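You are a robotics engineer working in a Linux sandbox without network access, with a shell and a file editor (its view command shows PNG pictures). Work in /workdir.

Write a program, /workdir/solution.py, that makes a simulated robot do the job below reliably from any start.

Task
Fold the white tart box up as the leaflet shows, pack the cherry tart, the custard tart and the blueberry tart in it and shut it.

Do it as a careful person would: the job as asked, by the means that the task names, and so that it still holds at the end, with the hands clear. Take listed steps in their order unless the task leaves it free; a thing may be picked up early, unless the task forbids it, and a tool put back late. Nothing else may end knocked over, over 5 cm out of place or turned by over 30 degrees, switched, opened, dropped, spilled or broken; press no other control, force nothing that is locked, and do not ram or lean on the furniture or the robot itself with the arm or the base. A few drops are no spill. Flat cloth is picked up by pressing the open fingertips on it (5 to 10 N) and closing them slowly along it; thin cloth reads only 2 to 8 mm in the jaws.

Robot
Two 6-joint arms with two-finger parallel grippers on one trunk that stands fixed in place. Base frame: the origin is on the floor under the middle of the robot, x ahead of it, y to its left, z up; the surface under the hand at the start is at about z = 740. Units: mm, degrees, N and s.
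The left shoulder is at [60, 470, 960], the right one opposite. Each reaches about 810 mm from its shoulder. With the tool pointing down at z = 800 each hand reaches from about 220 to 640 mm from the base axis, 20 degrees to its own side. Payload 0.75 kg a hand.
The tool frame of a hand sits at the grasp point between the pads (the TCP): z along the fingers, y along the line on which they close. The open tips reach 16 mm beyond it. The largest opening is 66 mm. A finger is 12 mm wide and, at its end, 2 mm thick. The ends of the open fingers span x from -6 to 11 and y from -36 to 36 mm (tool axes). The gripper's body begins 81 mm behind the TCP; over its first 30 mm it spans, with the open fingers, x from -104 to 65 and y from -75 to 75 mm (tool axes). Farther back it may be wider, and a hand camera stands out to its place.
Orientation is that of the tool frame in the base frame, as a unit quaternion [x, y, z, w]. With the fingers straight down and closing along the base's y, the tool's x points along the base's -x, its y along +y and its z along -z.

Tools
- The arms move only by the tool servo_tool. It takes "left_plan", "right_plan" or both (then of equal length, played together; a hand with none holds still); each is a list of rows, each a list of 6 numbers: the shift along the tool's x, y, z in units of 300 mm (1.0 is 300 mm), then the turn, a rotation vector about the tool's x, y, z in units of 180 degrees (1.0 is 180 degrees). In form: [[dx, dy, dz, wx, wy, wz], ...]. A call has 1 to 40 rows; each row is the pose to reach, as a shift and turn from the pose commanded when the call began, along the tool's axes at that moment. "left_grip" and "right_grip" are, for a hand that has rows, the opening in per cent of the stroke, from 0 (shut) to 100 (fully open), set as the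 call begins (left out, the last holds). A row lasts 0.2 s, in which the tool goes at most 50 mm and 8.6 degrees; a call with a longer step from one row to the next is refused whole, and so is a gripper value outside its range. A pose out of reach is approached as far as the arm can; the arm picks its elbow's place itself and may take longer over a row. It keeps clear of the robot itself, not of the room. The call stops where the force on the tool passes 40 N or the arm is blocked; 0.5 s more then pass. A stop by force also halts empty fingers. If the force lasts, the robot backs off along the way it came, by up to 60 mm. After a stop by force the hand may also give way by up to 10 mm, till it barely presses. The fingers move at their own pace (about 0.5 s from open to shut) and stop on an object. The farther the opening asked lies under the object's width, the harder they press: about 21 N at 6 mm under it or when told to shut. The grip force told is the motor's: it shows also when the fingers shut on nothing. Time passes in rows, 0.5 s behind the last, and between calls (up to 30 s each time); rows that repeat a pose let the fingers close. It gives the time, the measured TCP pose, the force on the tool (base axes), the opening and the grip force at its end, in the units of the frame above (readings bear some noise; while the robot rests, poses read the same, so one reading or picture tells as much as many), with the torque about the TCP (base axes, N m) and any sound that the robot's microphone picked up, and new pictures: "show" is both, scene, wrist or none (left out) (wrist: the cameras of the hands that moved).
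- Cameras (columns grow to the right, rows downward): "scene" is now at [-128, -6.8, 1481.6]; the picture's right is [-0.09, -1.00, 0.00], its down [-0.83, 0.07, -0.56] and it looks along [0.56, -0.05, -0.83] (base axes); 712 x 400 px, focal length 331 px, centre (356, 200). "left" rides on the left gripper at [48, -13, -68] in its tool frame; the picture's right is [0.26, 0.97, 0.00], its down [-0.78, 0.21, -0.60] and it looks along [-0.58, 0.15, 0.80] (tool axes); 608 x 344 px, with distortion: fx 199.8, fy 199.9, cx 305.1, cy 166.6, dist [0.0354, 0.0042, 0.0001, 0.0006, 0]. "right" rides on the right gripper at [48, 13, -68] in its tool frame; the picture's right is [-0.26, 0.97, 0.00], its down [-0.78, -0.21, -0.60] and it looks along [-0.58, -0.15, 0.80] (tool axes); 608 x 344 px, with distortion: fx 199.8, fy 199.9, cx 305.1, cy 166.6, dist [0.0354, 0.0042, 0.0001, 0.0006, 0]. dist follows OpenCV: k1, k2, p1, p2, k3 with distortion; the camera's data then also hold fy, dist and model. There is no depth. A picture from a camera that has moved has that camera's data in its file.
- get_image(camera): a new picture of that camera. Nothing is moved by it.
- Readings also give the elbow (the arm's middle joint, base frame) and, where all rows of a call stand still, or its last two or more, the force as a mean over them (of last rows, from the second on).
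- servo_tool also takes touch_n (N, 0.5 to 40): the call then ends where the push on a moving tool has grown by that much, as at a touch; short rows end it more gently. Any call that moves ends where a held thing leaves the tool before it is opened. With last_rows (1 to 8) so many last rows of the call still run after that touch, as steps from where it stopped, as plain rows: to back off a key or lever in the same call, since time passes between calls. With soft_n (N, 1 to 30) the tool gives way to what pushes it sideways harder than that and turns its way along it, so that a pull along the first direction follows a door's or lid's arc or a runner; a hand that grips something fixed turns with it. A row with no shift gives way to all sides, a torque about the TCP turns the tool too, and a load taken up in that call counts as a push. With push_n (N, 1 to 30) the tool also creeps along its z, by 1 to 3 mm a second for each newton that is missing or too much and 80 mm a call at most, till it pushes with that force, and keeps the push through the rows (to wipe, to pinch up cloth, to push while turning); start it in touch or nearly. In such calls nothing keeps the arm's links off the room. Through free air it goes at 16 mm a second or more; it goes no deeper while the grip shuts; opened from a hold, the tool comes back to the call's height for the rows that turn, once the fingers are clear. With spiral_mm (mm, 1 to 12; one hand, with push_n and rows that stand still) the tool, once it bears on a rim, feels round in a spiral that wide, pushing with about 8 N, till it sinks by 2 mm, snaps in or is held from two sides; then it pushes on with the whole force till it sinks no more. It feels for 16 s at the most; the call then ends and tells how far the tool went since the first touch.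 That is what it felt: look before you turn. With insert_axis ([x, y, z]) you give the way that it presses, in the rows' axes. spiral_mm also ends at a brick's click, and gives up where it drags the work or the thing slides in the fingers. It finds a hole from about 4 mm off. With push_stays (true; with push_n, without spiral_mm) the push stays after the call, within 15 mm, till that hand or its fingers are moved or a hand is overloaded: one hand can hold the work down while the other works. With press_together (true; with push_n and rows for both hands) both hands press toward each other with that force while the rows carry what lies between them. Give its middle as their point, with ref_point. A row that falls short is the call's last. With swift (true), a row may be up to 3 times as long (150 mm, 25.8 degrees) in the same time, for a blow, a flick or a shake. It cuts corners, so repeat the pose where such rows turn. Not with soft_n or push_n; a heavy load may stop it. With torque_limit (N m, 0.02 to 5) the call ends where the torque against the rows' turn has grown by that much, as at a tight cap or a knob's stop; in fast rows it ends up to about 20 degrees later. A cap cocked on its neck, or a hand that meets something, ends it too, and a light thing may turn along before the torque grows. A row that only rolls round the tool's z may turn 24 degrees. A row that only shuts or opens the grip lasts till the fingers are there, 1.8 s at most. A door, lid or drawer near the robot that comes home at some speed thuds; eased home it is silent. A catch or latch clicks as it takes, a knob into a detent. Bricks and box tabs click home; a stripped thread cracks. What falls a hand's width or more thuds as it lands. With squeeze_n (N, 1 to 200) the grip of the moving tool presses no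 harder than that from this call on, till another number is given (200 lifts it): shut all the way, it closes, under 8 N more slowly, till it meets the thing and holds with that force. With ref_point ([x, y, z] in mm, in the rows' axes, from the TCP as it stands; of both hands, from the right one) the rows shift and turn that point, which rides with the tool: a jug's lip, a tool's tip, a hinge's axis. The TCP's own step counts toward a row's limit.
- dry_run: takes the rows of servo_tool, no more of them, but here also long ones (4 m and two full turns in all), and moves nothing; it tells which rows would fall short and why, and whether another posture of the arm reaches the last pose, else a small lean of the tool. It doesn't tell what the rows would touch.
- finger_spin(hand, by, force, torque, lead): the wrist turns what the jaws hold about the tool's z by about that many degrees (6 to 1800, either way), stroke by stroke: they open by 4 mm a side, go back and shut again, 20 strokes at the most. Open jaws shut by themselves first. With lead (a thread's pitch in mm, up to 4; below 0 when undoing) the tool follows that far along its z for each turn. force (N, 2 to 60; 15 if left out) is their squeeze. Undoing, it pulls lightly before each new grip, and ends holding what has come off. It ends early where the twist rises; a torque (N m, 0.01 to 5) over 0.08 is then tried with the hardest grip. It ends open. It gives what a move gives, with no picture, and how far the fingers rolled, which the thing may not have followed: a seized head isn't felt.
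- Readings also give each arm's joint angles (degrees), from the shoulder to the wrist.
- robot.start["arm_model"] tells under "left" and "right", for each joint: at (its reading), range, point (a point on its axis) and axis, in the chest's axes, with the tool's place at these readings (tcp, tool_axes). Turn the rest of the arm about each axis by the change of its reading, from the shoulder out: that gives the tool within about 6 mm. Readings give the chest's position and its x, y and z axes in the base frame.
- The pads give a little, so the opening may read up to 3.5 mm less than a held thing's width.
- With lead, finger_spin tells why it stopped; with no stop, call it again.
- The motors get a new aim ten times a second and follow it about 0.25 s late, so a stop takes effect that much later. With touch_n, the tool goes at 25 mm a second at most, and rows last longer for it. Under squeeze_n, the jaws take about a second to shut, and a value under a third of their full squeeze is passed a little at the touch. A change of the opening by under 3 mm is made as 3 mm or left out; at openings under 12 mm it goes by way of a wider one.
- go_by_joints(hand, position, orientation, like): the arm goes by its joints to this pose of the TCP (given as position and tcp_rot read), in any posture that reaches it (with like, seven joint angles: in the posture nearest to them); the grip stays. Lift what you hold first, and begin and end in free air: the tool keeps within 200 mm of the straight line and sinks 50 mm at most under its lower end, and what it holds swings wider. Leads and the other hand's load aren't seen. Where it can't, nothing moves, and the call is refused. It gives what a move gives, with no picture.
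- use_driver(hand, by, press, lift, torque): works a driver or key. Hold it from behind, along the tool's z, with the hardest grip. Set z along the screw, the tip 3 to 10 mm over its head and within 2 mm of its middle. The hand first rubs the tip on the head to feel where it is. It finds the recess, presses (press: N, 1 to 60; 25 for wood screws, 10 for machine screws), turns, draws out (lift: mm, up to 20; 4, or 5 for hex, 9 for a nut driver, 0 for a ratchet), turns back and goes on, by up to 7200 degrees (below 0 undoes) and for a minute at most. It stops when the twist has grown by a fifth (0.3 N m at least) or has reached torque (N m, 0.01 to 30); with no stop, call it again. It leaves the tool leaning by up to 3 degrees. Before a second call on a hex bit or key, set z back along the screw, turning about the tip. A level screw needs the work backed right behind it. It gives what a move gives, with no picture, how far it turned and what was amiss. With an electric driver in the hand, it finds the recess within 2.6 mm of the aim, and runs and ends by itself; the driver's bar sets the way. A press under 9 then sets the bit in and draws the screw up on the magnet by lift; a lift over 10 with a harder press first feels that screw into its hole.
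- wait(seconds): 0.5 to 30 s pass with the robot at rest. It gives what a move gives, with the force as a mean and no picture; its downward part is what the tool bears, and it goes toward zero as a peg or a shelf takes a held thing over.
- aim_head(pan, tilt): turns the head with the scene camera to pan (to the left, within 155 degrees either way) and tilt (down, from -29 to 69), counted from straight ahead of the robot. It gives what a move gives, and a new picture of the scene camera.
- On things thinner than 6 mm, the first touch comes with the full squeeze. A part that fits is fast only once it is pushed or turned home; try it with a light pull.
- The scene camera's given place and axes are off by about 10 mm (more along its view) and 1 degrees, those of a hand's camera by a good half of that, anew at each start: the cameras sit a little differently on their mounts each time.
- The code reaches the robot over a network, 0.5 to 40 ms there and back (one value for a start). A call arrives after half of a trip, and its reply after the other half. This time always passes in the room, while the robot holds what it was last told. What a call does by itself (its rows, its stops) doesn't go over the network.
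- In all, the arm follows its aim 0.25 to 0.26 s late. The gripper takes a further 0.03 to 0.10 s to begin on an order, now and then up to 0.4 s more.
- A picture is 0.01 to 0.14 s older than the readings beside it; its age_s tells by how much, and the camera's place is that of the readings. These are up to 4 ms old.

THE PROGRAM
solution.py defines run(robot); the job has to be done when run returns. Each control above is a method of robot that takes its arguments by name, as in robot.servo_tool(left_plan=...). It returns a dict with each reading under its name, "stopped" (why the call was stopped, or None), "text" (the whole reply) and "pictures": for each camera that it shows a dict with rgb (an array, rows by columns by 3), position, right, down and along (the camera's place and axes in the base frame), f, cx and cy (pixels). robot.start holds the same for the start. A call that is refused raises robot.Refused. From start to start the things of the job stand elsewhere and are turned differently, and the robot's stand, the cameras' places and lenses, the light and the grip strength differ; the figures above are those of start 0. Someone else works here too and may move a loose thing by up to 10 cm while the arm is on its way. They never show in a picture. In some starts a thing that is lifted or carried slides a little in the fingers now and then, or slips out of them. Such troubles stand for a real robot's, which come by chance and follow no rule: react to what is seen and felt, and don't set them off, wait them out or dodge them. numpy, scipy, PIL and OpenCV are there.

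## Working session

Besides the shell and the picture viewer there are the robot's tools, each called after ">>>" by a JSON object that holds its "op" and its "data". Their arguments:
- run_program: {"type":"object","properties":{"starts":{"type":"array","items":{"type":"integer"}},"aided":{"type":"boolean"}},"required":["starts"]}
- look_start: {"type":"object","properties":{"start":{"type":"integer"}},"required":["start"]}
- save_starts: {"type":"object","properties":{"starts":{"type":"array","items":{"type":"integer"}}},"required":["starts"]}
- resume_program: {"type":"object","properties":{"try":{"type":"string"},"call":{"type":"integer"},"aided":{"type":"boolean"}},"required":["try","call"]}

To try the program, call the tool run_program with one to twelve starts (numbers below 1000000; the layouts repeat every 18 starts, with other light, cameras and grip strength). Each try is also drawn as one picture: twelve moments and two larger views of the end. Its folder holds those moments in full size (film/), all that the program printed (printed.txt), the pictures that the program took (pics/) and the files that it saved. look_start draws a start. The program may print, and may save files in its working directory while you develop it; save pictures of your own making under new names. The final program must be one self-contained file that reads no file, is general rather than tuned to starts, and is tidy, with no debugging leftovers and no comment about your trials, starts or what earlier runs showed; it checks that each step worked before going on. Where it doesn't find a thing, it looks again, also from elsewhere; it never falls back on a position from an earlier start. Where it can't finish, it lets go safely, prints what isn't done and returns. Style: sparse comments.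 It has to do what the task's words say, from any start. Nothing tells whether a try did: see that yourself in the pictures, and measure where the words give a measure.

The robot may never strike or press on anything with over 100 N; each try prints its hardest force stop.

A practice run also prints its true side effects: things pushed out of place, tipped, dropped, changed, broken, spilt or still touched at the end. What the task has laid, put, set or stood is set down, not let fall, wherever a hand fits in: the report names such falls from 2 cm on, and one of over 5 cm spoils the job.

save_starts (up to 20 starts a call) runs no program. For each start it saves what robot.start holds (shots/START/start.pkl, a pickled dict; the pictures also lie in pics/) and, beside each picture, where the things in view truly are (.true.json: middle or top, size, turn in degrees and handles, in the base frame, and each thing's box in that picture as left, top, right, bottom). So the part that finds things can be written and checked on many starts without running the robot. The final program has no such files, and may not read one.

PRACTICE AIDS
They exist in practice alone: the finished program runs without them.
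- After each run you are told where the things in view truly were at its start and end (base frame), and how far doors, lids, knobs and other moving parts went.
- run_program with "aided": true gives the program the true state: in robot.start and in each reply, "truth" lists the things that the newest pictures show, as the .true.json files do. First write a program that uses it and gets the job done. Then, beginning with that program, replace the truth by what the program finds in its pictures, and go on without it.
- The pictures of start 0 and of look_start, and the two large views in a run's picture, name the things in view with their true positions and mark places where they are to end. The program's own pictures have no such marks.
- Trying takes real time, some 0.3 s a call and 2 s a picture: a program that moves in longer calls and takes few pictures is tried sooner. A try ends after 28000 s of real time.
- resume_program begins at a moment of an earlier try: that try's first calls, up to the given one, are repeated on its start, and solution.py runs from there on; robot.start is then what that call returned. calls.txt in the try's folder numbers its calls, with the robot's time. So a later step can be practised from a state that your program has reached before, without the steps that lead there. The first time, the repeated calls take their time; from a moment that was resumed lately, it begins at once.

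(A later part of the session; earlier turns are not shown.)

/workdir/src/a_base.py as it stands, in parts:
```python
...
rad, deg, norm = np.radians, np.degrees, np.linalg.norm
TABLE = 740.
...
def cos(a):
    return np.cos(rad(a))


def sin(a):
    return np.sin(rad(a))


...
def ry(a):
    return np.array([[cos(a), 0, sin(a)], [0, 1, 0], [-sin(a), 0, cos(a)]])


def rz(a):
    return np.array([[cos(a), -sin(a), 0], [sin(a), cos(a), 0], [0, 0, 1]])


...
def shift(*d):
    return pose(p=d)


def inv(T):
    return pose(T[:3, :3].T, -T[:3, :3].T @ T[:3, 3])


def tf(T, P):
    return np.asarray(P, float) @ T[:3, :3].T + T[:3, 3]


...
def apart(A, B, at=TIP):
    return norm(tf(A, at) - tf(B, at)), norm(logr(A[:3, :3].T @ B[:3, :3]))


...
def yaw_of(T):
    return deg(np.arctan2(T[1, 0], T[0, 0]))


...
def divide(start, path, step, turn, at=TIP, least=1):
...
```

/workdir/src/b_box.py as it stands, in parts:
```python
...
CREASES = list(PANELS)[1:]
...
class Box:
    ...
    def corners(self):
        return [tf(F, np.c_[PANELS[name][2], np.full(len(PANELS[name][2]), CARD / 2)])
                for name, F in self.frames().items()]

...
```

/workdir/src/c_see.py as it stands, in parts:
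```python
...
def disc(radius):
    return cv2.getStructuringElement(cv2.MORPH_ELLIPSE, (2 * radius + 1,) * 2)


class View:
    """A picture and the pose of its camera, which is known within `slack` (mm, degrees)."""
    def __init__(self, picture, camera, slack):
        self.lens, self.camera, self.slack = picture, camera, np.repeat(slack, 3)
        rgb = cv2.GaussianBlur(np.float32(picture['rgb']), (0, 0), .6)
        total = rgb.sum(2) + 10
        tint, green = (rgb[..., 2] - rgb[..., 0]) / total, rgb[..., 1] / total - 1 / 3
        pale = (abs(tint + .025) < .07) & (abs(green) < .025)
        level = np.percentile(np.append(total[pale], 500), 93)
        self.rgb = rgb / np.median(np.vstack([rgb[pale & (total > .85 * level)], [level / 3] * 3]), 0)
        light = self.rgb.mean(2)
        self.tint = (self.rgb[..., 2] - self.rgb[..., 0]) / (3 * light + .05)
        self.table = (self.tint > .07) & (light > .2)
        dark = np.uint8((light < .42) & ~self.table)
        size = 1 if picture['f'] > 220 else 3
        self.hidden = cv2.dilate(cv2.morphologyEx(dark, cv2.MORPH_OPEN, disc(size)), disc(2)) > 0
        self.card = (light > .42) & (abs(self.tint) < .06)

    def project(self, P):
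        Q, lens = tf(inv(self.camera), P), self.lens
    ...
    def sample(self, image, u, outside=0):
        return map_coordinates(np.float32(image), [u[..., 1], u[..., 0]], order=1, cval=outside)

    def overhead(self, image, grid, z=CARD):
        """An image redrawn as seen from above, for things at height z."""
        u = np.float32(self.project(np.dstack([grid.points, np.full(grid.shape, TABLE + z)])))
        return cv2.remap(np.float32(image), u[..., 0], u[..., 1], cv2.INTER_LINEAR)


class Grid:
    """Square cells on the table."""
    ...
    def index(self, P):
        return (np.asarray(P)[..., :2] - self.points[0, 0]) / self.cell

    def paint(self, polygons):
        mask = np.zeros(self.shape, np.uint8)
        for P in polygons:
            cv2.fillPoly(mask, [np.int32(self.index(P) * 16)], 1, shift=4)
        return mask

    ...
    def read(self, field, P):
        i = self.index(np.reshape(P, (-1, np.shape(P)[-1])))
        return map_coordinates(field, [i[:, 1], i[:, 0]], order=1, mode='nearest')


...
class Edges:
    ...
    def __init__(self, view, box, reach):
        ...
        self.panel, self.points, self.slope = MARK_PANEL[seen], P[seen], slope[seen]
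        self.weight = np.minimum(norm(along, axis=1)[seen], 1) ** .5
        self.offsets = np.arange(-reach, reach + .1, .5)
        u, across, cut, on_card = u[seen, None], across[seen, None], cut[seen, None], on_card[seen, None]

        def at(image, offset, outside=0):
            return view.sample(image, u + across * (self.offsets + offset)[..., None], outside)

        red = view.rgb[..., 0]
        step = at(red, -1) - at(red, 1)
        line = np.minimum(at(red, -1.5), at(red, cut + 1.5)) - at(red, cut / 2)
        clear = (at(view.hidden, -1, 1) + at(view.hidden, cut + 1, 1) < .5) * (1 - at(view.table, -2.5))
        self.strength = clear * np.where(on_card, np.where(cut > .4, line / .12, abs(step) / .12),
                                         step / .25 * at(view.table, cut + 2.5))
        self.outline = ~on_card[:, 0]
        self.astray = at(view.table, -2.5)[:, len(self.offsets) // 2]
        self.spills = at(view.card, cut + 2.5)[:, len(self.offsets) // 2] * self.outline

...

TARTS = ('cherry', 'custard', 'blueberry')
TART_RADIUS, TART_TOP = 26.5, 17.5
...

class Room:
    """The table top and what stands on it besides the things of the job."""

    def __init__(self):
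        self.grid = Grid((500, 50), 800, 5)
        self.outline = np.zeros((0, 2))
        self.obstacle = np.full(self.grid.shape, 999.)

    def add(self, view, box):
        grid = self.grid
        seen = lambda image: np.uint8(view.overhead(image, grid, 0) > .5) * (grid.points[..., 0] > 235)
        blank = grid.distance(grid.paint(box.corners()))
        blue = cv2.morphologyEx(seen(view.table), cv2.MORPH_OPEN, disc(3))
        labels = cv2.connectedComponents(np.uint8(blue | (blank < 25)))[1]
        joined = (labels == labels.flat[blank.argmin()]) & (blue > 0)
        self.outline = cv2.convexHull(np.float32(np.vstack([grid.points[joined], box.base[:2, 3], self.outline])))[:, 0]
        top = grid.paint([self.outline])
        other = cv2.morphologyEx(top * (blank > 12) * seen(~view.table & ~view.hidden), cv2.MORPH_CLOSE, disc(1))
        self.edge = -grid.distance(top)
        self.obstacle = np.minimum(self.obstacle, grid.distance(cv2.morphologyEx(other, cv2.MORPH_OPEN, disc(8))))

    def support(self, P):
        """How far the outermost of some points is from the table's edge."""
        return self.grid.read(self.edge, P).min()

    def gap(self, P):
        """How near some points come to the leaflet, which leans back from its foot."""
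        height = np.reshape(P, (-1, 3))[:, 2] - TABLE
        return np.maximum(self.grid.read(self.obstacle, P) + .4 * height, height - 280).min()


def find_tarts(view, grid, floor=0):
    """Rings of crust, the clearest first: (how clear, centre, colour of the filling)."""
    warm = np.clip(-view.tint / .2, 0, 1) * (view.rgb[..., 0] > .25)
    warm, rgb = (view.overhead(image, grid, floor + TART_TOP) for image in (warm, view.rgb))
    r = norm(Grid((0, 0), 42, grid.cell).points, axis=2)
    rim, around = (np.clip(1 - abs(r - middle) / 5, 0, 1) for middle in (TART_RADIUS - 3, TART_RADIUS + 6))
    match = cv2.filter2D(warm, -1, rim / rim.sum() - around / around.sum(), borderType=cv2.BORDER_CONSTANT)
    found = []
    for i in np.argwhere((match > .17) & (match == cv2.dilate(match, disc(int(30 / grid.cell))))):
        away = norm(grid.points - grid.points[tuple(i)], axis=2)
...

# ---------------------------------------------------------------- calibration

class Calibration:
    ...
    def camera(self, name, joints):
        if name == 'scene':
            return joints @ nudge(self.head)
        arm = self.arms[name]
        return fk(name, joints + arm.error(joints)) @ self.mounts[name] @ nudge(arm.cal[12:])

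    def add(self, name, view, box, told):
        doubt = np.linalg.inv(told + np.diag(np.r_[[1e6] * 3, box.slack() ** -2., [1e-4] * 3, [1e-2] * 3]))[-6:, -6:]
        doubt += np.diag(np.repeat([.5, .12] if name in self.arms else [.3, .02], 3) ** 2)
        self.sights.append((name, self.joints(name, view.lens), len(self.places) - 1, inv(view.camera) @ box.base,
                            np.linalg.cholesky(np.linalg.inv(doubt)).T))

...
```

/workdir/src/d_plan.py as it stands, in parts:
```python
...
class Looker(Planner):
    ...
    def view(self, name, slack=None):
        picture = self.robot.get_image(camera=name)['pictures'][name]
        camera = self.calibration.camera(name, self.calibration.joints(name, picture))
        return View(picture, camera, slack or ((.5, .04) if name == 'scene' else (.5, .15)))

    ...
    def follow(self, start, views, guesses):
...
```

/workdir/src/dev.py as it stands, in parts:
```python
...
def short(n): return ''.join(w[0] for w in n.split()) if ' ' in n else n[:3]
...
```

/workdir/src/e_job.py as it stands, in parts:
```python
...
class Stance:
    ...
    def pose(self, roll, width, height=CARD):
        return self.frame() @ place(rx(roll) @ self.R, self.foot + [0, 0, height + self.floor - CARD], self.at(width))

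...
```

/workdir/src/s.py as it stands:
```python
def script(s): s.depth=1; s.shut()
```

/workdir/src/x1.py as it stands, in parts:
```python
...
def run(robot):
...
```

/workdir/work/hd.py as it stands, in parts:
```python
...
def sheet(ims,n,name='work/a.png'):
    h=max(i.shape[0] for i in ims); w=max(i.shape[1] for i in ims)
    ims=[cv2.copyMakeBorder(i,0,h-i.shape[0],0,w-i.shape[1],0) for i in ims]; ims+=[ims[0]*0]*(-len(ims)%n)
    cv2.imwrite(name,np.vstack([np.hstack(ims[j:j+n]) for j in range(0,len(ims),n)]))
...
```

View /workdir/work/a.png

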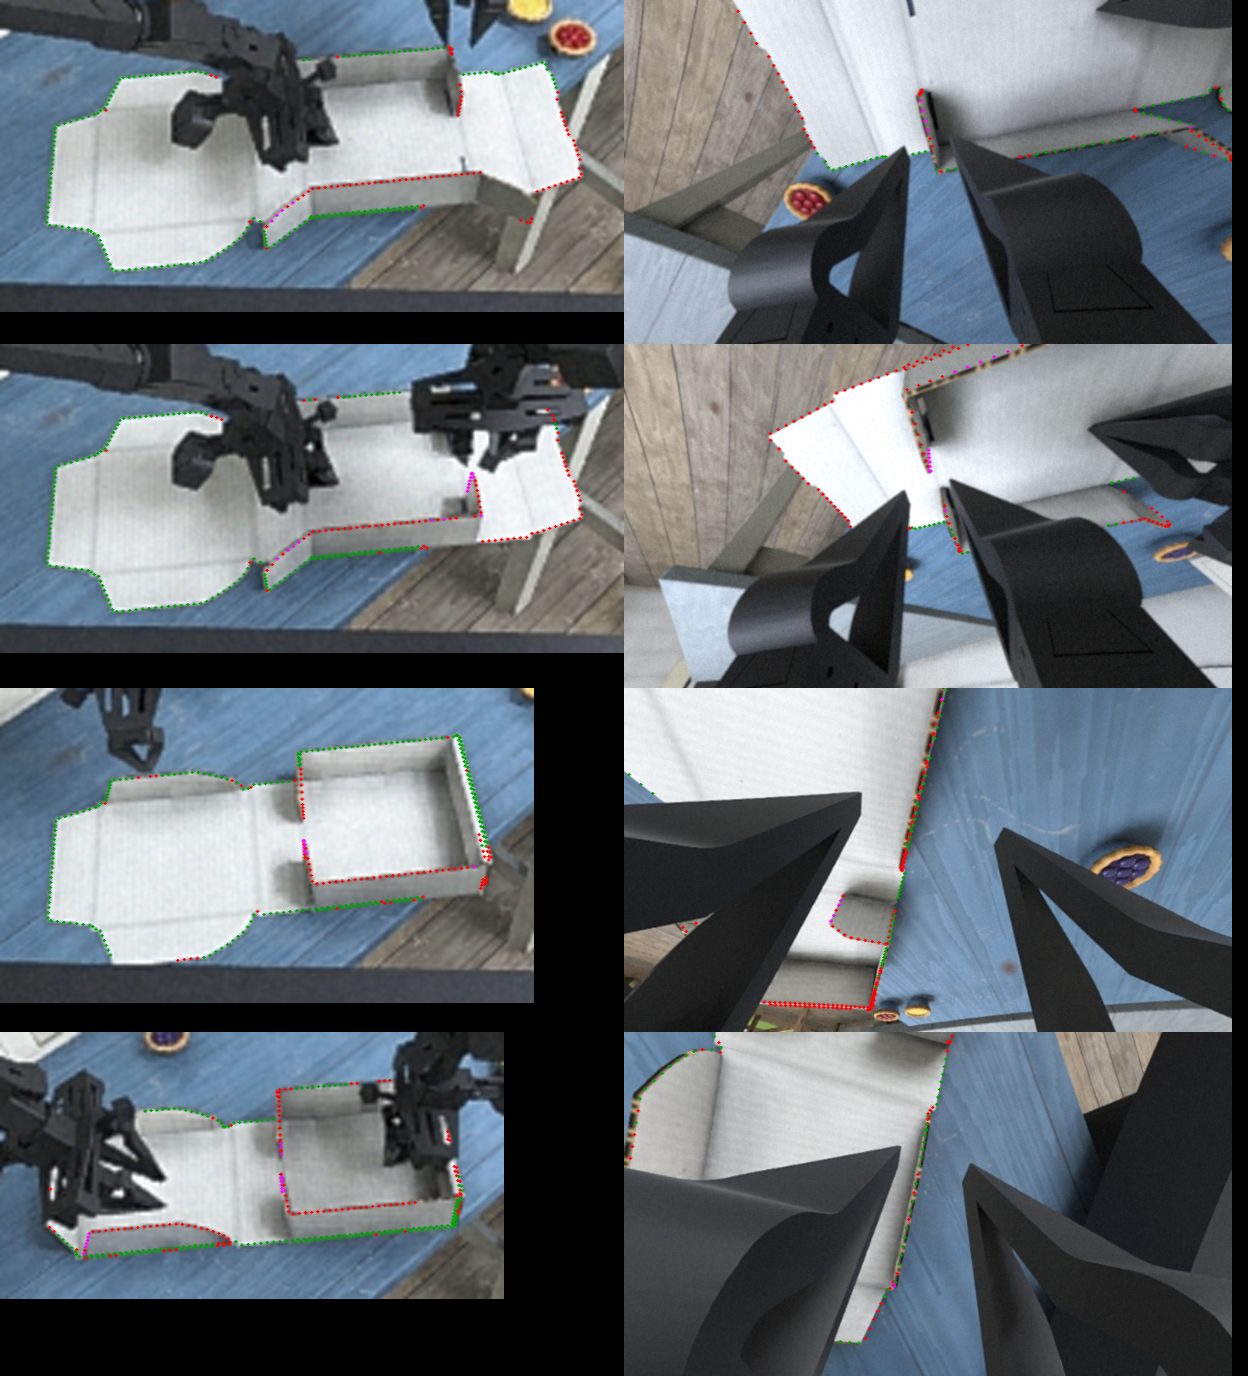

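```bash
cd /workdir; cat > work/ev.py <<'E'
# re-run follow() on logged looks: python3 work/ev.py run...
import sys,pickle,time
for f in ('a_base','b_box','c_see','d_plan','dev'): exec(compile(open('/workdir/src/%s.py'%f).read(),f,'exec'))
only=[a for a in sys.argv[1:] if a[0]=='-']
for d in [a for a in sys.argv[1:] if a[0]!='-']:
    L=pickle.load(open('runs/%s/log.pkl'%d,'rb')); S=[];D=[];bad=[];E=[]; t0=time.time()
    for i,r in enumerate(L):
        if r.get('tag')!='look' or 'true' not in r or i<55: continue
        g=r.get('guesses',())
        if '-g' in only and not g: continue
        views=[View(L[i+k]['pictures'][n],L[i+k]['camera'],(.5,.04) if n=='scene' else (.5,.15)) for k in range(r['views']) for n in L[i+k]['pictures']]
        lk=Looker.__new__(Looker); lk.box=Box(*r['box']); t=Box(*r['true'])
        sh,b=lk.follow(lk.box.base,views,g); S.append(sh); D.append(np.r_[b.base[:2,3]-t.base[:2,3],yaw_of(inv(t.base)@b.base)])
        for n in CREASES:
            if any(n in x[0] for x in g):
                e=b.angle[n]-t.angle[n]; E.append(e)
                if abs(e)>4: bad.append('%d:%s=%.0f/%.0f'%(i,short(n),b.angle[n],t.angle[n]))
    print(d,'share min/10%%/med %.2f %.2f %.2f'%tuple(np.percentile(S,[0,10,50])),'pose mean',np.mean(D,0),'sd %.2f %.2f %.2f'%tuple(np.std(D,0)),'angle med %.1f'%np.median(np.abs(E)),*bad,'t%.0f'%(time.time()-t0))
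E
export OMP_NUM_THREADS=1; (python3 work/ev.py 060_start7 & python3 work/ev.py 060_start2 060_start8; wait)
cp src/c_see.py work/c_see_old.py
python3 - <<'E'
s=open('/workdir/src/c_see.py').read()
old=s[s.index("        red = view.rgb[..., 0]"):s.index("        self.outline = ~on_card")]
new='''        red = view.rgb[..., 0]
        step = at(red, -1) - at(red, 1)
        line = np.minimum(at(red, -1.5), at(red, cut + 1.5)) - at(red, cut / 2)
        shade = abs(at(red, cut / 2 - 1) - at(red, cut / 2 + 1)) * (cut < 1.6) * np.where(cut > .4, .6, 1)
        clear = (at(view.hidden, -1, 1) + at(view.hidden, cut + 1, 1) < .5) * (1 - at(view.table, -2.5))
        ground = np.maximum(at(view.table, cut + 2.5), .8 * at(view.floor, cut + 2.5))
        self.strength = clear * np.where(on_card, np.maximum(line * (cut > .4), shade) / .12, step / .25 * ground)
'''
s=s.replace(old,new)
s=s.replace("        self.card = (light > .42) & (abs(self.tint) < .06)\n","        self.card = (light > .42) & (abs(self.tint) < .06)\n        self.floor = (self.tint < -.06) & (light > .2)\n")
open('/workdir/src/c_see.py','w').write(s)
E
(python3 work/ev.py 060_start7 & python3 work/ev.py 060_start2 060_start8; wait)
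```

```text
060_start7 share min/10%/med 0.45 0.50 0.68 pose mean [2.2 2.7 0.2] sd 0.49 0.91 0.13 angle med 1.0 78:fbe=-10/0 331:nfe=-3/1 331:nbe=-4/1 354:nfe=-40/-35 431:ffe=100/87 500:top=84/78 529:fbe=80/87 705:nw=96/92 934:lid=55/92 t14
060_start2 share min/10%/med 0.60 0.72 0.86 pose mean [-1.  -0.1 -0.1] sd 0.52 0.48 0.14 angle med 0.7 104:fbe=-6/0 621:nw=98/93 889:lid=89/54 t15
060_start8 share min/10%/med 0.64 0.74 0.86 pose mean [-3.5  2.1 -0. ] sd 0.52 0.32 0.15 angle med 0.9 118:ffe=-4/-9 192:ns=20/0 460:fbe=81/88 847:lid=90/50 t14
060_start7 share min/10%/med 0.51 0.56 0.73 pose mean [2.2 2.8 0.2] sd 0.44 0.91 0.14 angle med 0.8 78:fbe=-10/0 500:top=84/78 705:nw=96/92 934:lid=55/92 t15
060_start2 share min/10%/med 0.61 0.74 0.90 pose mean [-1.1 -0.1 -0.1] sd 0.54 0.46 0.14 angle med 0.7 104:fbe=-6/0 621:nw=98/93 889:lid=89/54 t15
060_start8 share min/10%/med 0.65 0.77 0.89 pose mean [-3.5  2.1 -0. ] sd 0.52 0.30 0.15 angle med 1.0 118:ffe=-5/-9 192:ns=20/0 626:nw=96/91 847:lid=90/50 t13
```

```bash
cd /workdir; cp -r src work/src_ctx7; python3 - <<'E'
s=open('/workdir/src/c_see.py').read()
a=s.index("TARTS = ('cherry'"); b=s.index("# ---------------------------------------------------------------- calibration")
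s=s[:a]+'''class Room:
    """The table top, and the leaflet that stands on it."""

    def __init__(self):
        self.grid = Grid((500, 50), 800, 5)
        self.outline = np.zeros((0, 2))
        self.obstacle, self.lean = np.full(self.grid.shape, 999.), np.zeros(3)

    def seen(self, view, image):
        return np.uint8(view.overhead(image, self.grid, 0) > .5) * (self.grid.points[..., 0] > 235)

    def add_table(self, view, box):
        grid = self.grid
        blank = grid.distance(grid.paint(box.corners()))
        blue = cv2.morphologyEx(self.seen(view, view.table), cv2.MORPH_OPEN, disc(3))
        labels = cv2.connectedComponents(np.uint8(blue | (blank < 25)))[1]
        joined = grid.points[(labels == labels.flat[blank.argmin()]) & (blue > 0)]
        self.outline = cv2.convexHull(np.float32(np.vstack([joined, box.base[:2, 3], self.outline])))[:, 0]
        self.edge = -grid.distance(grid.paint([self.outline]))

    def add_leaflet(self, view, box):
        grid = self.grid
        free = (self.edge > 0) & (grid.distance(grid.paint(box.corners())) > 12)
        other = cv2.morphologyEx(free * self.seen(view, ~view.table & ~view.hidden), cv2.MORPH_CLOSE, disc(1))
        other = cv2.morphologyEx(other, cv2.MORPH_OPEN, disc(8))
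        if other.any():
            ways = np.array([[cos(a), sin(a), 0] for a in range(-80, 81, 2)])
            depths = grid.points[other > 0] @ ways[:, :2].T
            self.lean = .4 * ways[(depths < depths.min(0) + 15).sum(0).argmax()]
            self.obstacle = grid.distance(other)

    def support(self, P):
        """How far the outermost of some points is from the table's edge."""
        return self.grid.read(self.edge, P).min()

    def gap(self, P):
        """How near some points come to the leaflet, which leans back from its foot."""
        P = np.reshape(P, (-1, 3))
        height = P[:, 2] - TABLE
        return np.maximum(self.grid.read(self.obstacle, P - height[:, None] * self.lean), height - 275).min()


TARTS = ('cherry', 'custard', 'blueberry')
UP = np.array([0, 0, 1.])
CIRCLE = np.array([[cos(a), sin(a), 0] for a in range(0, 360, 15)])
CRUST = 23.5 * CIRCLE + 6.5 * UP  # from the middle of the tart
CUP = np.vstack([19 * CIRCLE - 11 * UP, 22 * CIRCLE + 3 * UP])
# A tart stands, lies on its side, or lies upside down.
LIES = ([pose(p=11 * UP)] + [pose(rz(way) @ ry(66), 22 * UP) for way in range(0, 360, 15)] + [pose(ry(180), 11 * UP)])


def upright(tart):
    return tart[2, 2] > .9


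def crust_pattern(eye, tart, cell):
    """How a tart's crust shows in an image redrawn from above: positive on it and negative round it."""
    grid = Grid(tart[:3, 3], 60, cell)

    def outside(points):
        P = tf(tart, points)
        shadow = eye + (P - eye) * (eye[2] - TABLE - 18) / (eye[2] - P[:, 2:])
        return grid.distance(grid.paint([cv2.convexHull(np.float32(shadow[:, :2]))[:, 0]]))

    distance = outside(CRUST)
    crust, around = (np.clip(1 - abs(distance - middle) / 5, 0, 1) for middle in (0, 9))
    if tf(inv(tart), eye)[2] < 0:
        cup = outside(CUP)
        crust, around = crust * (cup > 0), np.maximum(around, .5 * (cup < -3))
    return np.float32(crust / (crust.sum() + 1e-6) - around / around.sum())


def find_tarts(view, area, cell=1.5):
    """Things with a rim of crust within an area, the clearest first: (how clear, pose, colour of the filling)."""
    warm = np.clip(-view.tint / .2, 0, 1) * (view.rgb[..., 0] > .25)
    grid, mask = area
    blobs = cv2.GaussianBlur(view.overhead(warm, grid, 18) * mask, (0, 0), 18 / grid.cell)
    found = []
    for spot in grid.points[(blobs > .06) & (blobs == cv2.dilate(blobs, disc(int(20 / grid.cell))))][:30]:
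        near = Grid(spot, 90, cell)
        patch, guesses = view.overhead(warm, near, 18), []
        for lie in LIES:
            pattern = crust_pattern(view.camera[:3, 3], shift(*spot, TABLE) @ lie, cell)
            match = cv2.matchTemplate(patch, pattern, cv2.TM_CCORR)
            _, clear, _, index = cv2.minMaxLoc(match)
            centre = spot + (np.array(index) - len(match) // 2) * cell
            guesses.append((clear * (1.15 if upright(lie) else 1), shift(*centre, TABLE) @ lie))
        clear, tart = max(guesses, key=lambda guess: guess[0])
        filling = view.project(tf(tart, np.vstack([radius * CIRCLE + 8 * UP for radius in (6, 10, 14)])))
        found.append((clear, tart, [np.median(view.sample(view.rgb[..., i], filling)) for i in range(3)]))
    return sorted(found, key=lambda tart: -tart[0])


def kind_of(colour):
    _, green, blue = np.divide(colour, sum(colour) + 1e-6)
    return 'blueberry' if blue > .31 else 'custard' if green > .31 else 'cherry'


'''+s[b:]
open('/workdir/src/c_see.py','w').write(s)
E
cat > work/g5.py <<'E'
# tart detector on logged views
exec(open('work/hd.py').read())
import sys
for d in sys.argv[1:]:
    L=pickle.load(open('runs/%s/log.pkl'%d,'rb')); print(d); room=None; ok=[]; fp=[]; err=[]; t0=time.time(); n=0
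    for i,r in enumerate(L):
        if 'camera' not in r or not r.get('truth') or i<52: continue
        name=list(r['pictures'])[0]; v=View(r['pictures'][name],r['camera'],(1,1))
        if room is None:
            room=Room(); room.add_table(v,Box(*r['box'])); room.add_leaflet(v,Box(*r['box'])); print('lean',room.lean*100)
            grid=room.grid; area=(grid,(room.edge>-10)&(room.obstacle>0))
        T={t['name'][:-5]:t for t in r['truth'] if t['name'] in [k+' tart' for k in TARTS]}
        if name=='scene' and r.get('tag')=='look' or 'guesses' in r: continue
        if name!='scene' and (r.get('tag') or list(L[i-1].get('pictures',{}))): continue
        F=find_tarts(v,area); n+=1; got=set()
        for c,tart,col in F:
            k=min(T,key=lambda k:norm(tart[:2,3]-T[k]['centre'][:2])) if T else None; e=tart[:2,3]-T[k]['centre'][:2] if k else np.array([999,999])
            if norm(e)<25:
                if k in got: continue
                got.add(k)
                if T[k]['tilt']>20 or not upright(tart) or kind_of(col)!=k or norm(e)>8 or c<.3: print('  ',i,name,k,'tilt',T[k]['tilt'],'clear %.2f'%c,'axis',tart[:3,2]*10,kind_of(col),'err',e,'dist %.0f'%norm(v.camera[:3,3]-T[k]['centre']))
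                else: ok.append(c); err.append(e)
            else: fp.append((round(c,2),i,name,tart[:2,3].round().tolist(),bool(upright(tart))))
        if name=='scene' and set(T)-got: print('  ',i,'missed',set(T)-got)
    print('ok',len(ok),np.percentile(ok,[0,10,50])*100,'err',np.mean(err,0),np.std(err,0),'s/view %.2f'%((time.time()-t0)/n)); print('false',*sorted(fp)[::-1][:8],sep='\n    ')
E
export OMP_NUM_THREADS=1; python3 work/g5.py 060_start2 060_start7 060_start8
```

```text
060_start2
lean [ 38.  -12.4   0. ]
   246 right cherry tilt 0 clear 0.50 axis [ 0.  0. 10.] blueberry err [ 0.5 -1. ] dist 233
   264 missed {'blueberry'}
   321 missed {'blueberry'}
   527 missed {'blueberry'}
   726 missed {'blueberry'}
   740 missed {'blueberry'}
   761 missed {'blueberry'}
   763 missed {'blueberry'}
   802 scene blueberry tilt 66 clear 0.49 axis [-4.6 -7.9  4.1] blueberry err [-2. -1.] dist 913
   805 right blueberry tilt 66 clear 0.77 axis [-4.6 -7.9  4.1] blueberry err [-1. -1.] dist 139
   835 missed {'blueberry'}
ok 45 [59.4 60.3 70.9] err [0. 0.] [1.4 0.7] s/view 0.31
false
    (0.19, 802, 'scene', [450.0, 45.0], False)
    (0.19, 785, 'scene', [450.0, 45.0], False)
    (0.19, 763, 'scene', [450.0, 45.0], False)
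    (0.19, 761, 'scene', [450.0, 45.0], False)
    (0.18, 835, 'scene', [450.0, 45.0], False)
    (0.18, 815, 'scene', [450.0, 45.0], False)
    (0.18, 787, 'scene', [450.0, 45.0], False)
    (0.13, 740, 'scene', [486.0, 68.0], False)
060_start7
lean [26.8 29.7  0. ]
   810 scene blueberry tilt 0 clear 0.27 axis [ 0.  0. 10.] blueberry err [0.  4.5] dist 1088
   832 scene blueberry tilt 0 clear 0.26 axis [ 0.  0. 10.] blueberry err [0.  4.5] dist 1088
   834 scene blueberry tilt 0 clear 0.26 axis [ 0.  0. 10.] blueberry err [0.  4.5] dist 1088
   856 scene blueberry tilt 0 clear 0.27 axis [ 0.  0. 10.] blueberry err [0.  4.5] dist 1088
   858 scene blueberry tilt 0 clear 0.27 axis [ 0.  0. 10.] blueberry err [1.5 4.5] dist 1088
   880 missed {'blueberry'}
ok 52 [39.7 42.5 68.3] err [2.8 3.9] [1.1 1.4] s/view 0.32
false
    (0.18, 837, 'right', [600.0, -351.0], False)
    (0.13, 813, 'right', [605.0, -344.0], False)
    (0.13, 810, 'scene', [625.0, -366.0], False)
    (0.12, 880, 'scene', [620.0, -369.0], False)
    (0.12, 858, 'scene', [620.0, -369.0], False)
    (0.12, 834, 'scene', [625.0, -366.0], False)
    (0.12, 633, 'scene', [630.0, -364.0], False)
    (0.12, 390, 'scene', [625.0, -367.0], False)
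060_start8
lean [40.   1.4  0. ]
   365 missed {'blueberry'}
   421 missed {'blueberry'}
   560 missed {'blueberry'}
   727 missed {'blueberry'}
   749 missed {'blueberry'}
   751 missed {'blueberry'}
   794 missed {'blueberry'}
ok 43 [54.6 55.3 86.1] err [-2.5  2.4] [1.1 0.7] s/view 0.23
false
    (0.09, 727, 'scene', [472.0, 60.0], False)
    (0.09, 421, 'scene', [326.0, -100.0], False)
    (0.08, 772, 'scene', [546.0, 286.0], False)
    (0.07, 794, 'scene', [457.0, 270.0], False)
    (0.07, 772, 'scene', [456.0, 270.0], False)
    (0.07, 770, 'scene', [457.0, 270.0], False)
    (0.07, 751, 'scene', [457.0, 270.0], False)
    (0.07, 749, 'scene', [457.0, 270.0], False)
```

```bash
cd /workdir; python3 - <<'E'
s=open('/workdir/src/c_see.py').read()
s=s.replace('''    for spot in grid.points[(blobs > .06) & (blobs == cv2.dilate(blobs, disc(int(20 / grid.cell))))][:30]:
''','''    peaks = (blobs > .025) & (blobs == cv2.dilate(blobs, disc(int(20 / grid.cell))))
    for spot in grid.points[peaks][np.argsort(-blobs[peaks])[:16]]:
''').replace("Grid(spot, 90, cell)","Grid(spot, 96, cell)")
open('/workdir/src/c_see.py','w').write(s)
E
export OMP_NUM_THREADS=1; python3 work/g5.py 060_start2 060_start7 060_start8 | grep -v "^    (0.[01]"; sed -n 1,60p work/fake.py
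```

```text
060_start2
lean [ 38.  -12.4   0. ]
   246 right cherry tilt 0 clear 0.50 axis [ 0.  0. 10.] blueberry err [ 0.5 -1. ] dist 233
   264 missed {'blueberry'}
   321 missed {'blueberry'}
   527 missed {'blueberry'}
   726 missed {'blueberry'}
   740 missed {'blueberry'}
   761 missed {'blueberry'}
   763 missed {'blueberry'}
   802 scene blueberry tilt 66 clear 0.49 axis [-4.6 -7.9  4.1] blueberry err [-2. -1.] dist 913
   805 right blueberry tilt 66 clear 0.77 axis [-4.6 -7.9  4.1] blueberry err [-1. -1.] dist 139
   835 missed {'blueberry'}
ok 45 [59.4 60.3 70.9] err [0. 0.] [1.4 0.7] s/view 0.51
false
    (0.23, 802, 'scene', [446.0, 39.0], False)
    (0.23, 785, 'scene', [447.0, 39.0], False)
    (0.23, 763, 'scene', [446.0, 39.0], False)
    (0.23, 761, 'scene', [446.0, 39.0], False)
    (0.22, 815, 'scene', [447.0, 39.0], False)
    (0.22, 787, 'scene', [447.0, 39.0], False)
    (0.21, 835, 'scene', [446.0, 39.0], False)
060_start7
lean [26.8 29.7  0. ]
   810 scene blueberry tilt 0 clear 0.27 axis [ 0.  0. 10.] blueberry err [0.  4.5] dist 1088
   832 scene blueberry tilt 0 clear 0.26 axis [ 0.  0. 10.] blueberry err [0.  4.5] dist 1088
   834 scene blueberry tilt 0 clear 0.26 axis [ 0.  0. 10.] blueberry err [0.  4.5] dist 1088
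   856 scene blueberry tilt 0 clear 0.27 axis [ 0.  0. 10.] blueberry err [0.  4.5] dist 1088
   858 scene blueberry tilt 0 clear 0.27 axis [ 0.  0. 10.] blueberry err [1.5 4.5] dist 1088
   880 missed {'blueberry'}
ok 52 [39.7 42.5 68.3] err [2.8 3.9] [1.1 1.4] s/view 0.47
false
    (0.25, 880, 'scene', [444.0, 39.0], False)
    (0.25, 858, 'scene', [444.0, 39.0], False)
    (0.25, 856, 'scene', [440.0, 39.0], False)
    (0.25, 832, 'scene', [444.0, 39.0], False)
    (0.24, 834, 'scene', [442.0, 39.0], False)
    (0.2, 205, 'left', [276.0, -26.0], False)
060_start8
lean [40.   1.4  0. ]
   365 missed {'blueberry'}
   421 missed {'blueberry'}
   560 missed {'blueberry'}
   727 missed {'blueberry'}
   749 missed {'blueberry'}
   751 missed {'blueberry'}
   794 missed {'blueberry'}
ok 43 [54.6 55.3 86.1] err [-2.5  2.4] [1.1 0.7] s/view 0.48
false
import sys,types
exec(open('work/hd.py').read())
for f in ('d_plan','e_job'): exec(compile(open('/workdir/src/%s.py'%f).read(),'/workdir/src/%s.py'%f,'exec'))
class Q(Job):
    def __init__(s,k):
        st,b,T=shot(k); s.arm={h:Arm(h) for h in SIGN}; s.box=b; s.clicks=0; s.alone=False; s.room=Room(); s.out=[]; s.worst={}; s.what='start'
        for h,a in s.arm.items(): a.goal=PARK[h]; a.width=66; a.grip_force=0; a.q=ik(h,a.goal)
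        p=st['pictures']['scene']; v=View(p,told_pose(p),(15,1.5)); fit(Box(b.base),[v],np.r_[[.001]*3,b.slack()],(12,8,4,3,2)); s.room.add(v,b)
        s.true={n:np.array(T[n+' tart']['centre'][:2]) for n in TARTS}; s.tarts={}
    def wait(s,t): pass
    def anchor(s,h): pass
    def find_blank(s): pass
    def survey(s,n): s.clear_hands()
    def view(s,n): pass
    def look(s,*a): pass
    def follow(s,b,*a): return 1,s.box
    def peek(s,*a): pass
    def spot_tarts(s,*a): return dict(s.true)
    def settle(s,*a): pass
    def insist(s,*a,**k): pass
    def check_held(s,*a): pass
    def set_down(s,h,k,T): super().set_down(h,k,T); s.true[k]=s.tarts[k]
    def carry(s,kind,hand,pick,put):
        s.out.append('%s:%s(%.0f,%.0f)%d/%d'%(kind[:2],hand[0],*tf(put,PAD)[:2],*[round(deg(np.arccos(-T[2,2]))) for T in (pick,put)])); super().carry(kind,hand,pick,put)
    def moved(s,r,t): s.box.base=r[-1]; s.out.append('%s[%.0f %.0f %.0f g%.0f]'%(t,*r[-1][:2,3],yaw_of(r[-1]),min(s.gap_at(b) for b in r)+18))
    def slide(s,r): super().slide(r); s.moved(r,'')
    def drag(s,r): super().drag(r); s.moved(r,'drag')
    def see_to(s,what,*a,**k): s.what=what; s.out.append(''.join(w[0] for w in what.split()[2:]).upper()); super().see_to(what,*a,**k)
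    def lift_edge(s,h,n,q): super().lift_edge(h,n,q); s.box.angle.update({'inner':18} if n=='top' else {n:28})
    def fold_over(s,h,n,a,t): super().fold_over(h,n,a,t); s.box.angle[n]=93 if a>130 else 60
    def twist_ear(s,h,n): super().twist_ear(h,n); s.box.angle[n]=87
    def lift_lid(s): super().lift_lid(); s.box.angle['back']=18
    def shut(s): s.what='shut'; super().shut()
    def go(s,h,*path,grip=None,press=None,squeeze_n=None,**k):
        a=s.arm[h]
        if grip is not None: a.width=max(grip,52 if s.what and squeeze_n and 7<squeeze_n<15 and grip>35 and False else 0)
        if press is not None: a.press=press
        for T in divide(a.goal,path,30,10):
            q=ik(h,T)
            if q is None: raise RuntimeError('reach '+s.what)
            P=tf(T,block_points(hand_blocks(h,a.width)))
            for t,m in (('j',min((q-Q_MIN).min(),(Q_MAX-q).min(),q[4]-8,q[2]-20)-3),('deck',block_gap(DECK,P)-12),('leaf',s.room.gap(P)-10)):
                if m<s.worst.get((s.what,t),0): s.worst[s.what,t]=m
        a.goal=T; a.q=q
def ev(k):
    t=time.time(); s=Q(k)
    try: s.do()
    except (Failed,RuntimeError) as e: s.out.append('FAILED %s'%e)
    return '%d t%.0f '%(k,time.time()-t)+' '.join(s.out)+'\n      '+str({'%s %s'%k:round(v) for k,v in s.worst.items()})
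if __name__=='__main__':
    import multiprocessing as mp
    for r in mp.Pool(2).imap(ev,[int(a) for a in sys.argv[1:]] or range(18)): print(r,flush=True)
```

```bash
cd /workdir; python3 - <<'E'
s=open('/workdir/src/c_see.py').read()
a=s.index("def find_tarts(view"); b=s.index("def kind_of")
s=s[:a]+'''def find_tarts(view, grid, allowed):
    """Things with a rim of crust, the clearest first: (how clear, pose, colour of the filling)."""
    warm, eye = np.clip(-view.tint / .2, 0, 1) * (view.rgb[..., 0] > .25), view.camera[:3, 3]
    rings = cv2.filter2D(view.overhead(warm, grid, 18), -1, crust_pattern(eye, shift(*eye[:2], TABLE) @ LIES[0], grid.cell),
                         borderType=cv2.BORDER_CONSTANT)
    peaks = (rings > .06) & (rings == cv2.dilate(rings, disc(int(30 / grid.cell))))
    found = []
    for spot in islice(filter(allowed, grid.points[peaks][np.argsort(-rings[peaks])]), 10):
        patch, guesses = view.overhead(warm, Grid(spot, 96, 1.5), 18), []
        for lie in LIES:
            match = cv2.matchTemplate(patch, crust_pattern(eye, shift(*spot, TABLE) @ lie, 1.5), cv2.TM_CCORR)
            _, clear, _, index = cv2.minMaxLoc(match)
            centre = spot + (np.array(index) - len(match) // 2) * 1.5
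            guesses.append((clear * (1.15 if upright(lie) else 1), shift(*centre, TABLE) @ lie))
        clear, tart = max(guesses, key=lambda guess: guess[0])
        filling = view.project(tf(tart, np.vstack([radius * CIRCLE + 8 * UP for radius in (6, 10, 14)])))
        if all(apart(tart, other, (0, 0, 0))[0] > 35 for _, other, _ in found):
            found.append((clear, tart, [np.median(view.sample(view.rgb[..., i], filling)) for i in range(3)]))
    return sorted(found, key=lambda tart: -tart[0])


'''+s[b:]
open('/workdir/src/c_see.py','w').write(s)
s=open('/workdir/work/g5.py').read()
s=s.replace("find_tarts(v,area)","find_tarts(v,Grid((500,0),540,2.5),lambda c: room.support(c)>-45 and room.gap([*c,TABLE])>0)")
open('/workdir/work/g5.py','w').write(s)
E
export OMP_NUM_THREADS=1; python3 work/g5.py 060_start2 060_start7 060_start8 | grep -v "^    (0.0"
```

```text
060_start2
lean [ 38.  -12.4   0. ]
   246 right cherry tilt 0 clear 0.50 axis [ 0.  0. 10.] blueberry err [ 1. -1.] dist 233
   766 right blueberry tilt 0 clear 0.46 axis [8.8 2.4 4.1] blueberry err [7. 5.] dist 145
   802 scene blueberry tilt 66 clear 0.49 axis [-4.6 -7.9  4.1] blueberry err [-1.5 -0.5] dist 913
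   805 right blueberry tilt 66 clear 0.83 axis [0.  9.1 4.1] blueberry err [-3.5 -9.5] dist 139
   835 scene blueberry tilt 0 clear 0.35 axis [8.8 2.4 4.1] blueberry err [2.5 1. ] dist 957
ok 52 [57.9 58.4 70.2] err [ 0.1 -0. ] [1.2 0.8] s/view 0.27
false
    (0.26, 835, 'scene', [457.0, 23.0], False)
    (0.25, 815, 'scene', [446.0, 23.0], False)
    (0.25, 802, 'scene', [446.0, 23.0], False)
    (0.25, 787, 'scene', [446.0, 24.0], False)
    (0.25, 785, 'scene', [446.0, 23.0], False)
    (0.25, 763, 'scene', [446.0, 24.0], False)
    (0.25, 761, 'scene', [446.0, 23.0], False)
    (0.16, 805, 'right', [225.0, -420.0], False)
060_start7
lean [26.8 29.7  0. ]
   810 scene blueberry tilt 0 clear 0.27 axis [ 0.  0. 10.] blueberry err [0.5 4. ] dist 1088
   832 scene blueberry tilt 0 clear 0.26 axis [ 0.  0. 10.] blueberry err [0.5 4. ] dist 1088
   834 scene blueberry tilt 0 clear 0.26 axis [ 0.  0. 10.] blueberry err [0.5 4. ] dist 1088
   856 scene blueberry tilt 0 clear 0.27 axis [ 0.  0. 10.] blueberry err [0.5 4. ] dist 1088
   858 scene blueberry tilt 0 clear 0.27 axis [ 0.  0. 10.] blueberry err [0.5 4. ] dist 1088
ok 52 [39.8 42.5 68.3] err [3.  3.7] [1.1 1.5] s/view 0.31
false
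    (0.45, 184, 'right', [606.0, 108.0], False)
    (0.27, 813, 'right', [556.0, -294.0], False)
    (0.22, 858, 'scene', [598.0, 195.0], False)
    (0.22, 832, 'scene', [594.0, 196.0], False)
    (0.21, 856, 'scene', [594.0, 196.0], False)
    (0.21, 856, 'scene', [367.0, -171.0], False)
    (0.21, 834, 'scene', [594.0, 196.0], False)
    (0.21, 810, 'scene', [598.0, 195.0], False)
060_start8
lean [40.   1.4  0. ]
ok 51 [52.4 55.3 85.7] err [-2.7  2.4] [1.3 0.7] s/view 0.25
false
```

```bash
cd /workdir; cat > work/g6.py <<'E'
exec(open('work/hd.py').read())
ims=[]
for d,i,c in (('060_start2',835,(440,-20)),('060_start2',802,(350,-250)),('060_start7',880,(440,-20)),('060_start7',858,(600,180)),('060_start8',794,(440,-20)),('060_start2',766,(350,-280))):
    r=pickle.load(open('runs/%s/log.pkl'%d,'rb'))[i]; v=View(list(r['pictures'].values())[0],r['camera'],(1,1)); g=Grid(c,110,.75)
    f=lambda im: np.uint8(np.clip(v.overhead(im,g,18),0,1)*255).swapaxes(0,1)[::-1,::-1]
    g3=lambda im: np.dstack([f(im)]*3)
    ims+=[f(v.rgb[...,::-1]*.85),g3(np.clip(-v.tint/.2,0,1)*(v.rgb[...,0]>.25)),g3(np.clip((-v.tint-.05)/.2,0,1)*(v.rgb[...,0]>.25)),g3((v.rgb[...,0]-v.rgb[...,2]-.1)/.3)]
sheet([np.ascontiguousarray(i) for i in ims],4)
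E
python3 work/g6.py
```

```text
(no output)
```

View /workdir/work/a.png

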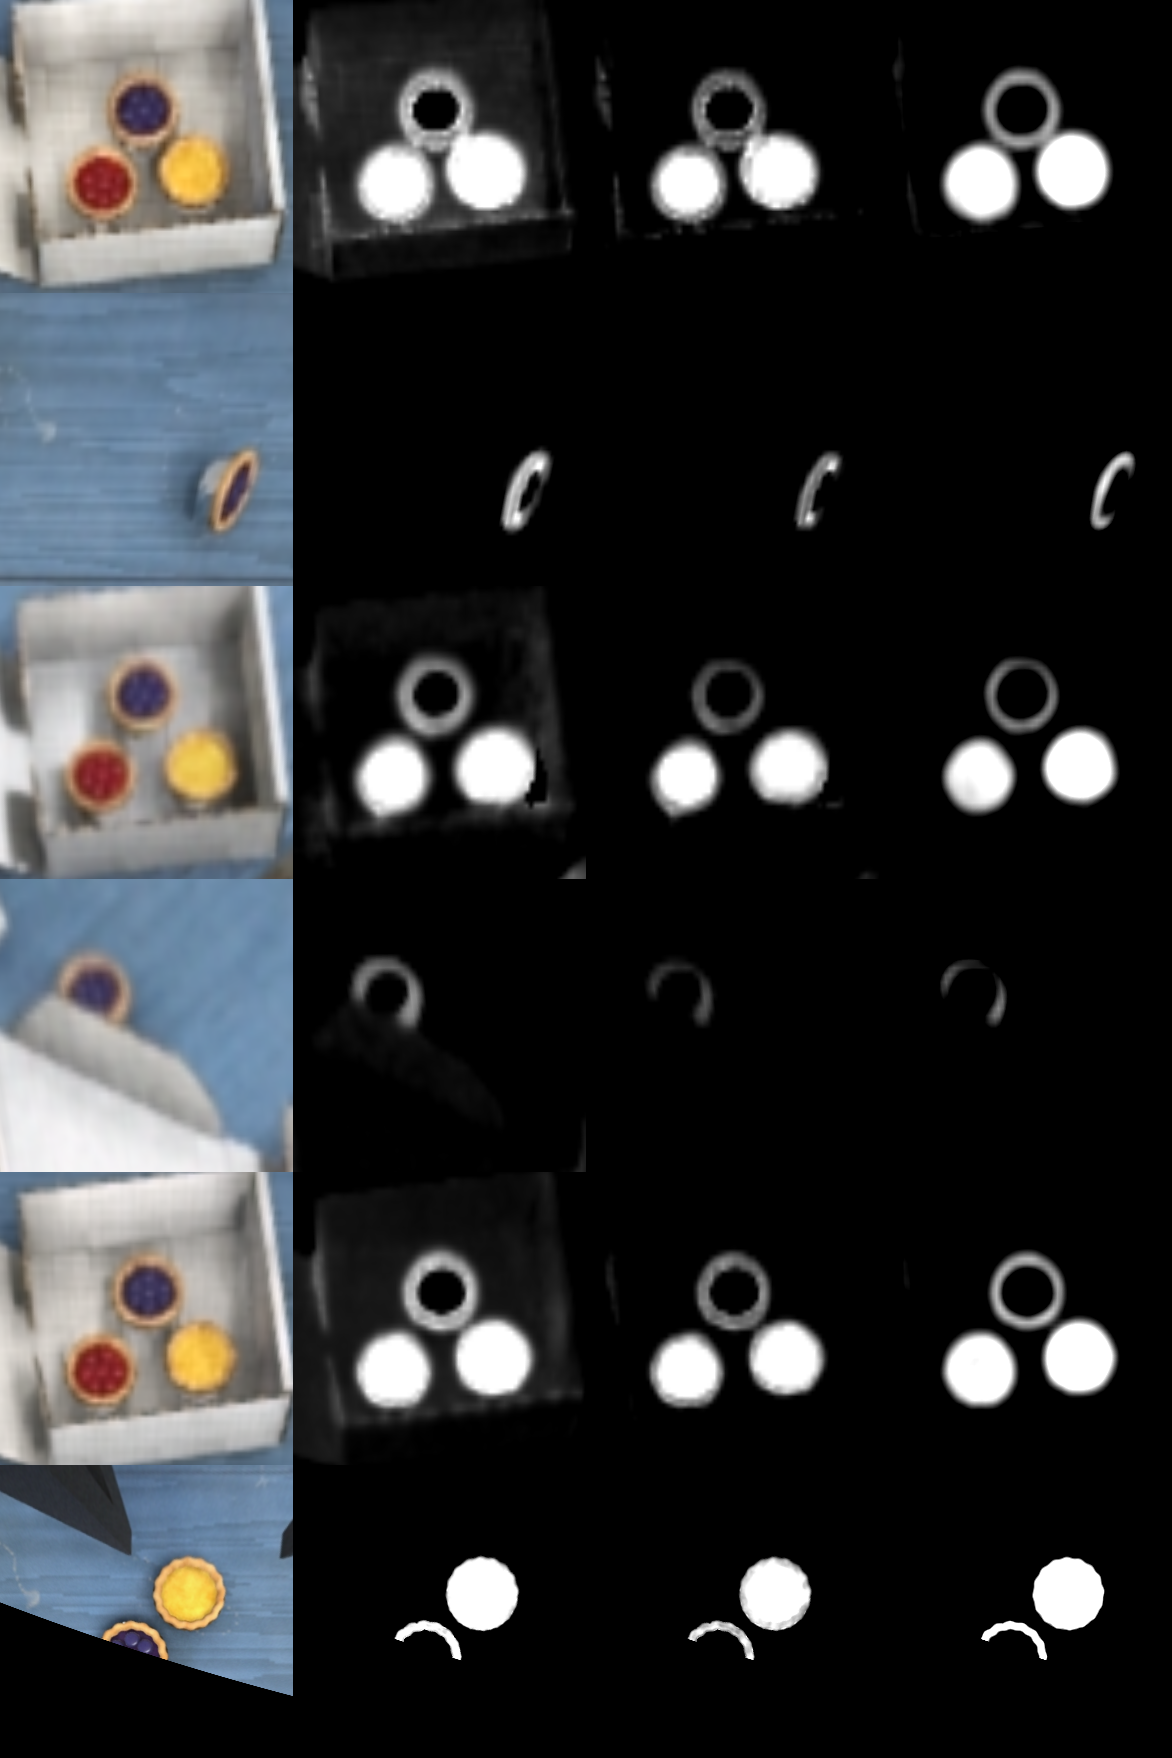

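```bash
cd /workdir; python3 - <<'E'
s=open('/workdir/src/c_see.py').read()
a=s.index("def crust_pattern"); b=s.index("def kind_of")
s=s[:a]+'''def crust_pattern(eye, tart, cell):
    """How a tart shows in an image redrawn from above: weights on its crust, and on what is round it."""
    grid = Grid(tart[:3, 3], 60, cell)

    def outside(points):
        P = tf(tart, points)
        shadow = eye + (P - eye) * (eye[2] - TABLE - 18) / (eye[2] - P[:, 2:])
        return grid.distance(grid.paint([cv2.convexHull(np.float32(shadow[:, :2]))[:, 0]]))

    distance = outside(CRUST)
    crust, around = (np.float32(np.clip(1 - abs(distance - middle) / 5, 0, 1)) for middle in (0, 9))
    if tf(inv(tart), eye)[2] < 0:
        cup = outside(CUP)
        return crust * (cup > 0), np.maximum(around, cup < -3)
    return crust, around


def likeliest_lie(view, warm, spot):
    """The pose of a tart near a spot that accounts for most crust, and how clear that crust is."""
    patch, guesses = view.overhead(warm, Grid(spot, 96, 1.5), 18), []
    for lie in LIES:
        crust, around = crust_pattern(view.camera[:3, 3], shift(*spot, TABLE) @ lie, 1.5)
        match = cv2.matchTemplate(patch, crust - .6 * around, cv2.TM_CCORR)
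        _, total, _, index = cv2.minMaxLoc(match)
        tart = shift(*spot + (np.array(index) - len(match) // 2) * 1.5, TABLE) @ lie
        guesses.append(((total - .12 * crust.sum()) * (1.2 if upright(lie) else 1), tart, total / (crust.sum() + 1)))
    return max(guesses, key=lambda guess: guess[0])[1:]


def find_tarts(view, grid, allowed):
    """Things with a rim of crust, the clearest first: (how clear, pose, colour of the filling)."""
    warm, eye = np.clip((view.rgb[..., 0] - view.rgb[..., 2] - .03) / .22, 0, 1), view.camera[:3, 3]
    crust, around = crust_pattern(eye, shift(*eye[:2], TABLE) @ LIES[0], grid.cell)
    rings = cv2.filter2D(view.overhead(warm, grid, 18), -1, crust / crust.sum() - around / around.sum(),
                         borderType=cv2.BORDER_CONSTANT)
    peaks = (rings > .05) & (rings == cv2.dilate(rings, disc(int(30 / grid.cell))))
    found = []
    for spot in islice(filter(allowed, grid.points[peaks][np.argsort(-rings[peaks])]), 10):
        tart, clear = likeliest_lie(view, warm, spot)
        filling = view.project(tf(tart, np.vstack([radius * CIRCLE + 8 * UP for radius in (6, 10, 14)])))
        if all(apart(tart, other, (0, 0, 0))[0] > 35 for _, other, _ in found):
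            found.append((clear, tart, [np.median(view.sample(view.rgb[..., i], filling)) for i in range(3)]))
    return sorted(found, key=lambda tart: -tart[0])


'''+s[b:]
open('/workdir/src/c_see.py','w').write(s)
E
export OMP_NUM_THREADS=1; python3 work/g5.py 060_start2 060_start7 060_start8 | grep -v "^    (0.0"
```

```text
060_start2
lean [ 38.  -12.4   0. ]
   766 right blueberry tilt 0 clear 0.37 axis [ 0.  0. 10.] cherry err [0.5 0.5] dist 145
   802 scene blueberry tilt 66 clear 0.63 axis [-4.6 -7.9  4.1] blueberry err [-1.5 -1. ] dist 913
   805 right blueberry tilt 66 clear 0.84 axis [0.  9.1 4.1] blueberry err [-2.5 -9.5] dist 139
ok 53 [45.7 58.3 81.8] err [ 0.7 -0.3] [1.4 0.7] s/view 0.33
false
    (np.float32(0.49), 246, 'right', [540.0, -268.0], False)
    (np.float32(0.19), 805, 'right', [234.0, -422.0], False)
    (np.float32(0.13), 527, 'scene', [332.0, 54.0], False)
    (np.float32(0.12), 763, 'scene', [505.0, 64.0], False)
    (np.float32(0.12), 726, 'scene', [501.0, 64.0], False)
    (np.float32(0.11), 835, 'scene', [503.0, 66.0], False)
    (np.float32(0.11), 815, 'scene', [502.0, 64.0], False)
    (np.float32(0.11), 802, 'scene', [503.0, 66.0], False)
060_start7
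lean [26.8 29.7  0. ]
ok 58 [33.3 50.3 77.7] err [3.6 3.2] [1.3 1. ] s/view 0.28
false
    (np.float32(0.25), 813, 'right', [536.0, -330.0], False)
    (np.float32(0.23), 856, 'scene', [229.0, -28.0], False)
    (np.float32(0.23), 202, 'scene', [230.0, -30.0], False)
    (np.float32(0.22), 837, 'right', [592.0, -344.0], False)
    (np.float32(0.22), 834, 'scene', [229.0, -29.0], False)
    (np.float32(0.22), 258, 'scene', [230.0, -28.0], False)
    (np.float32(0.22), 181, 'scene', [230.0, -30.0], False)
    (np.float32(0.22), 160, 'scene', [230.0, -30.0], False)
060_start8
lean [40.   1.4  0. ]
ok 51 [63.6 65.2 83.1] err [-1.7  2.1] [1.6 0.6] s/view 0.32
false
    (np.float32(0.12), 770, 'scene', [543.0, 286.0], False)
    (np.float32(0.09), 794, 'scene', [458.0, 270.0], False)
    (np.float32(0.09), 770, 'scene', [456.0, 270.0], False)
    (np.float32(0.09), 751, 'scene', [456.0, 270.0], False)
    (np.float32(0.09), 727, 'scene', [456.0, 270.0], False)
    (np.float32(0.08), 772, 'scene', [463.0, 55.0], False)
    (np.float32(0.08), 770, 'scene', [464.0, 55.0], False)
    (np.float32(0.08), 751, 'scene', [486.0, 56.0], False)
```

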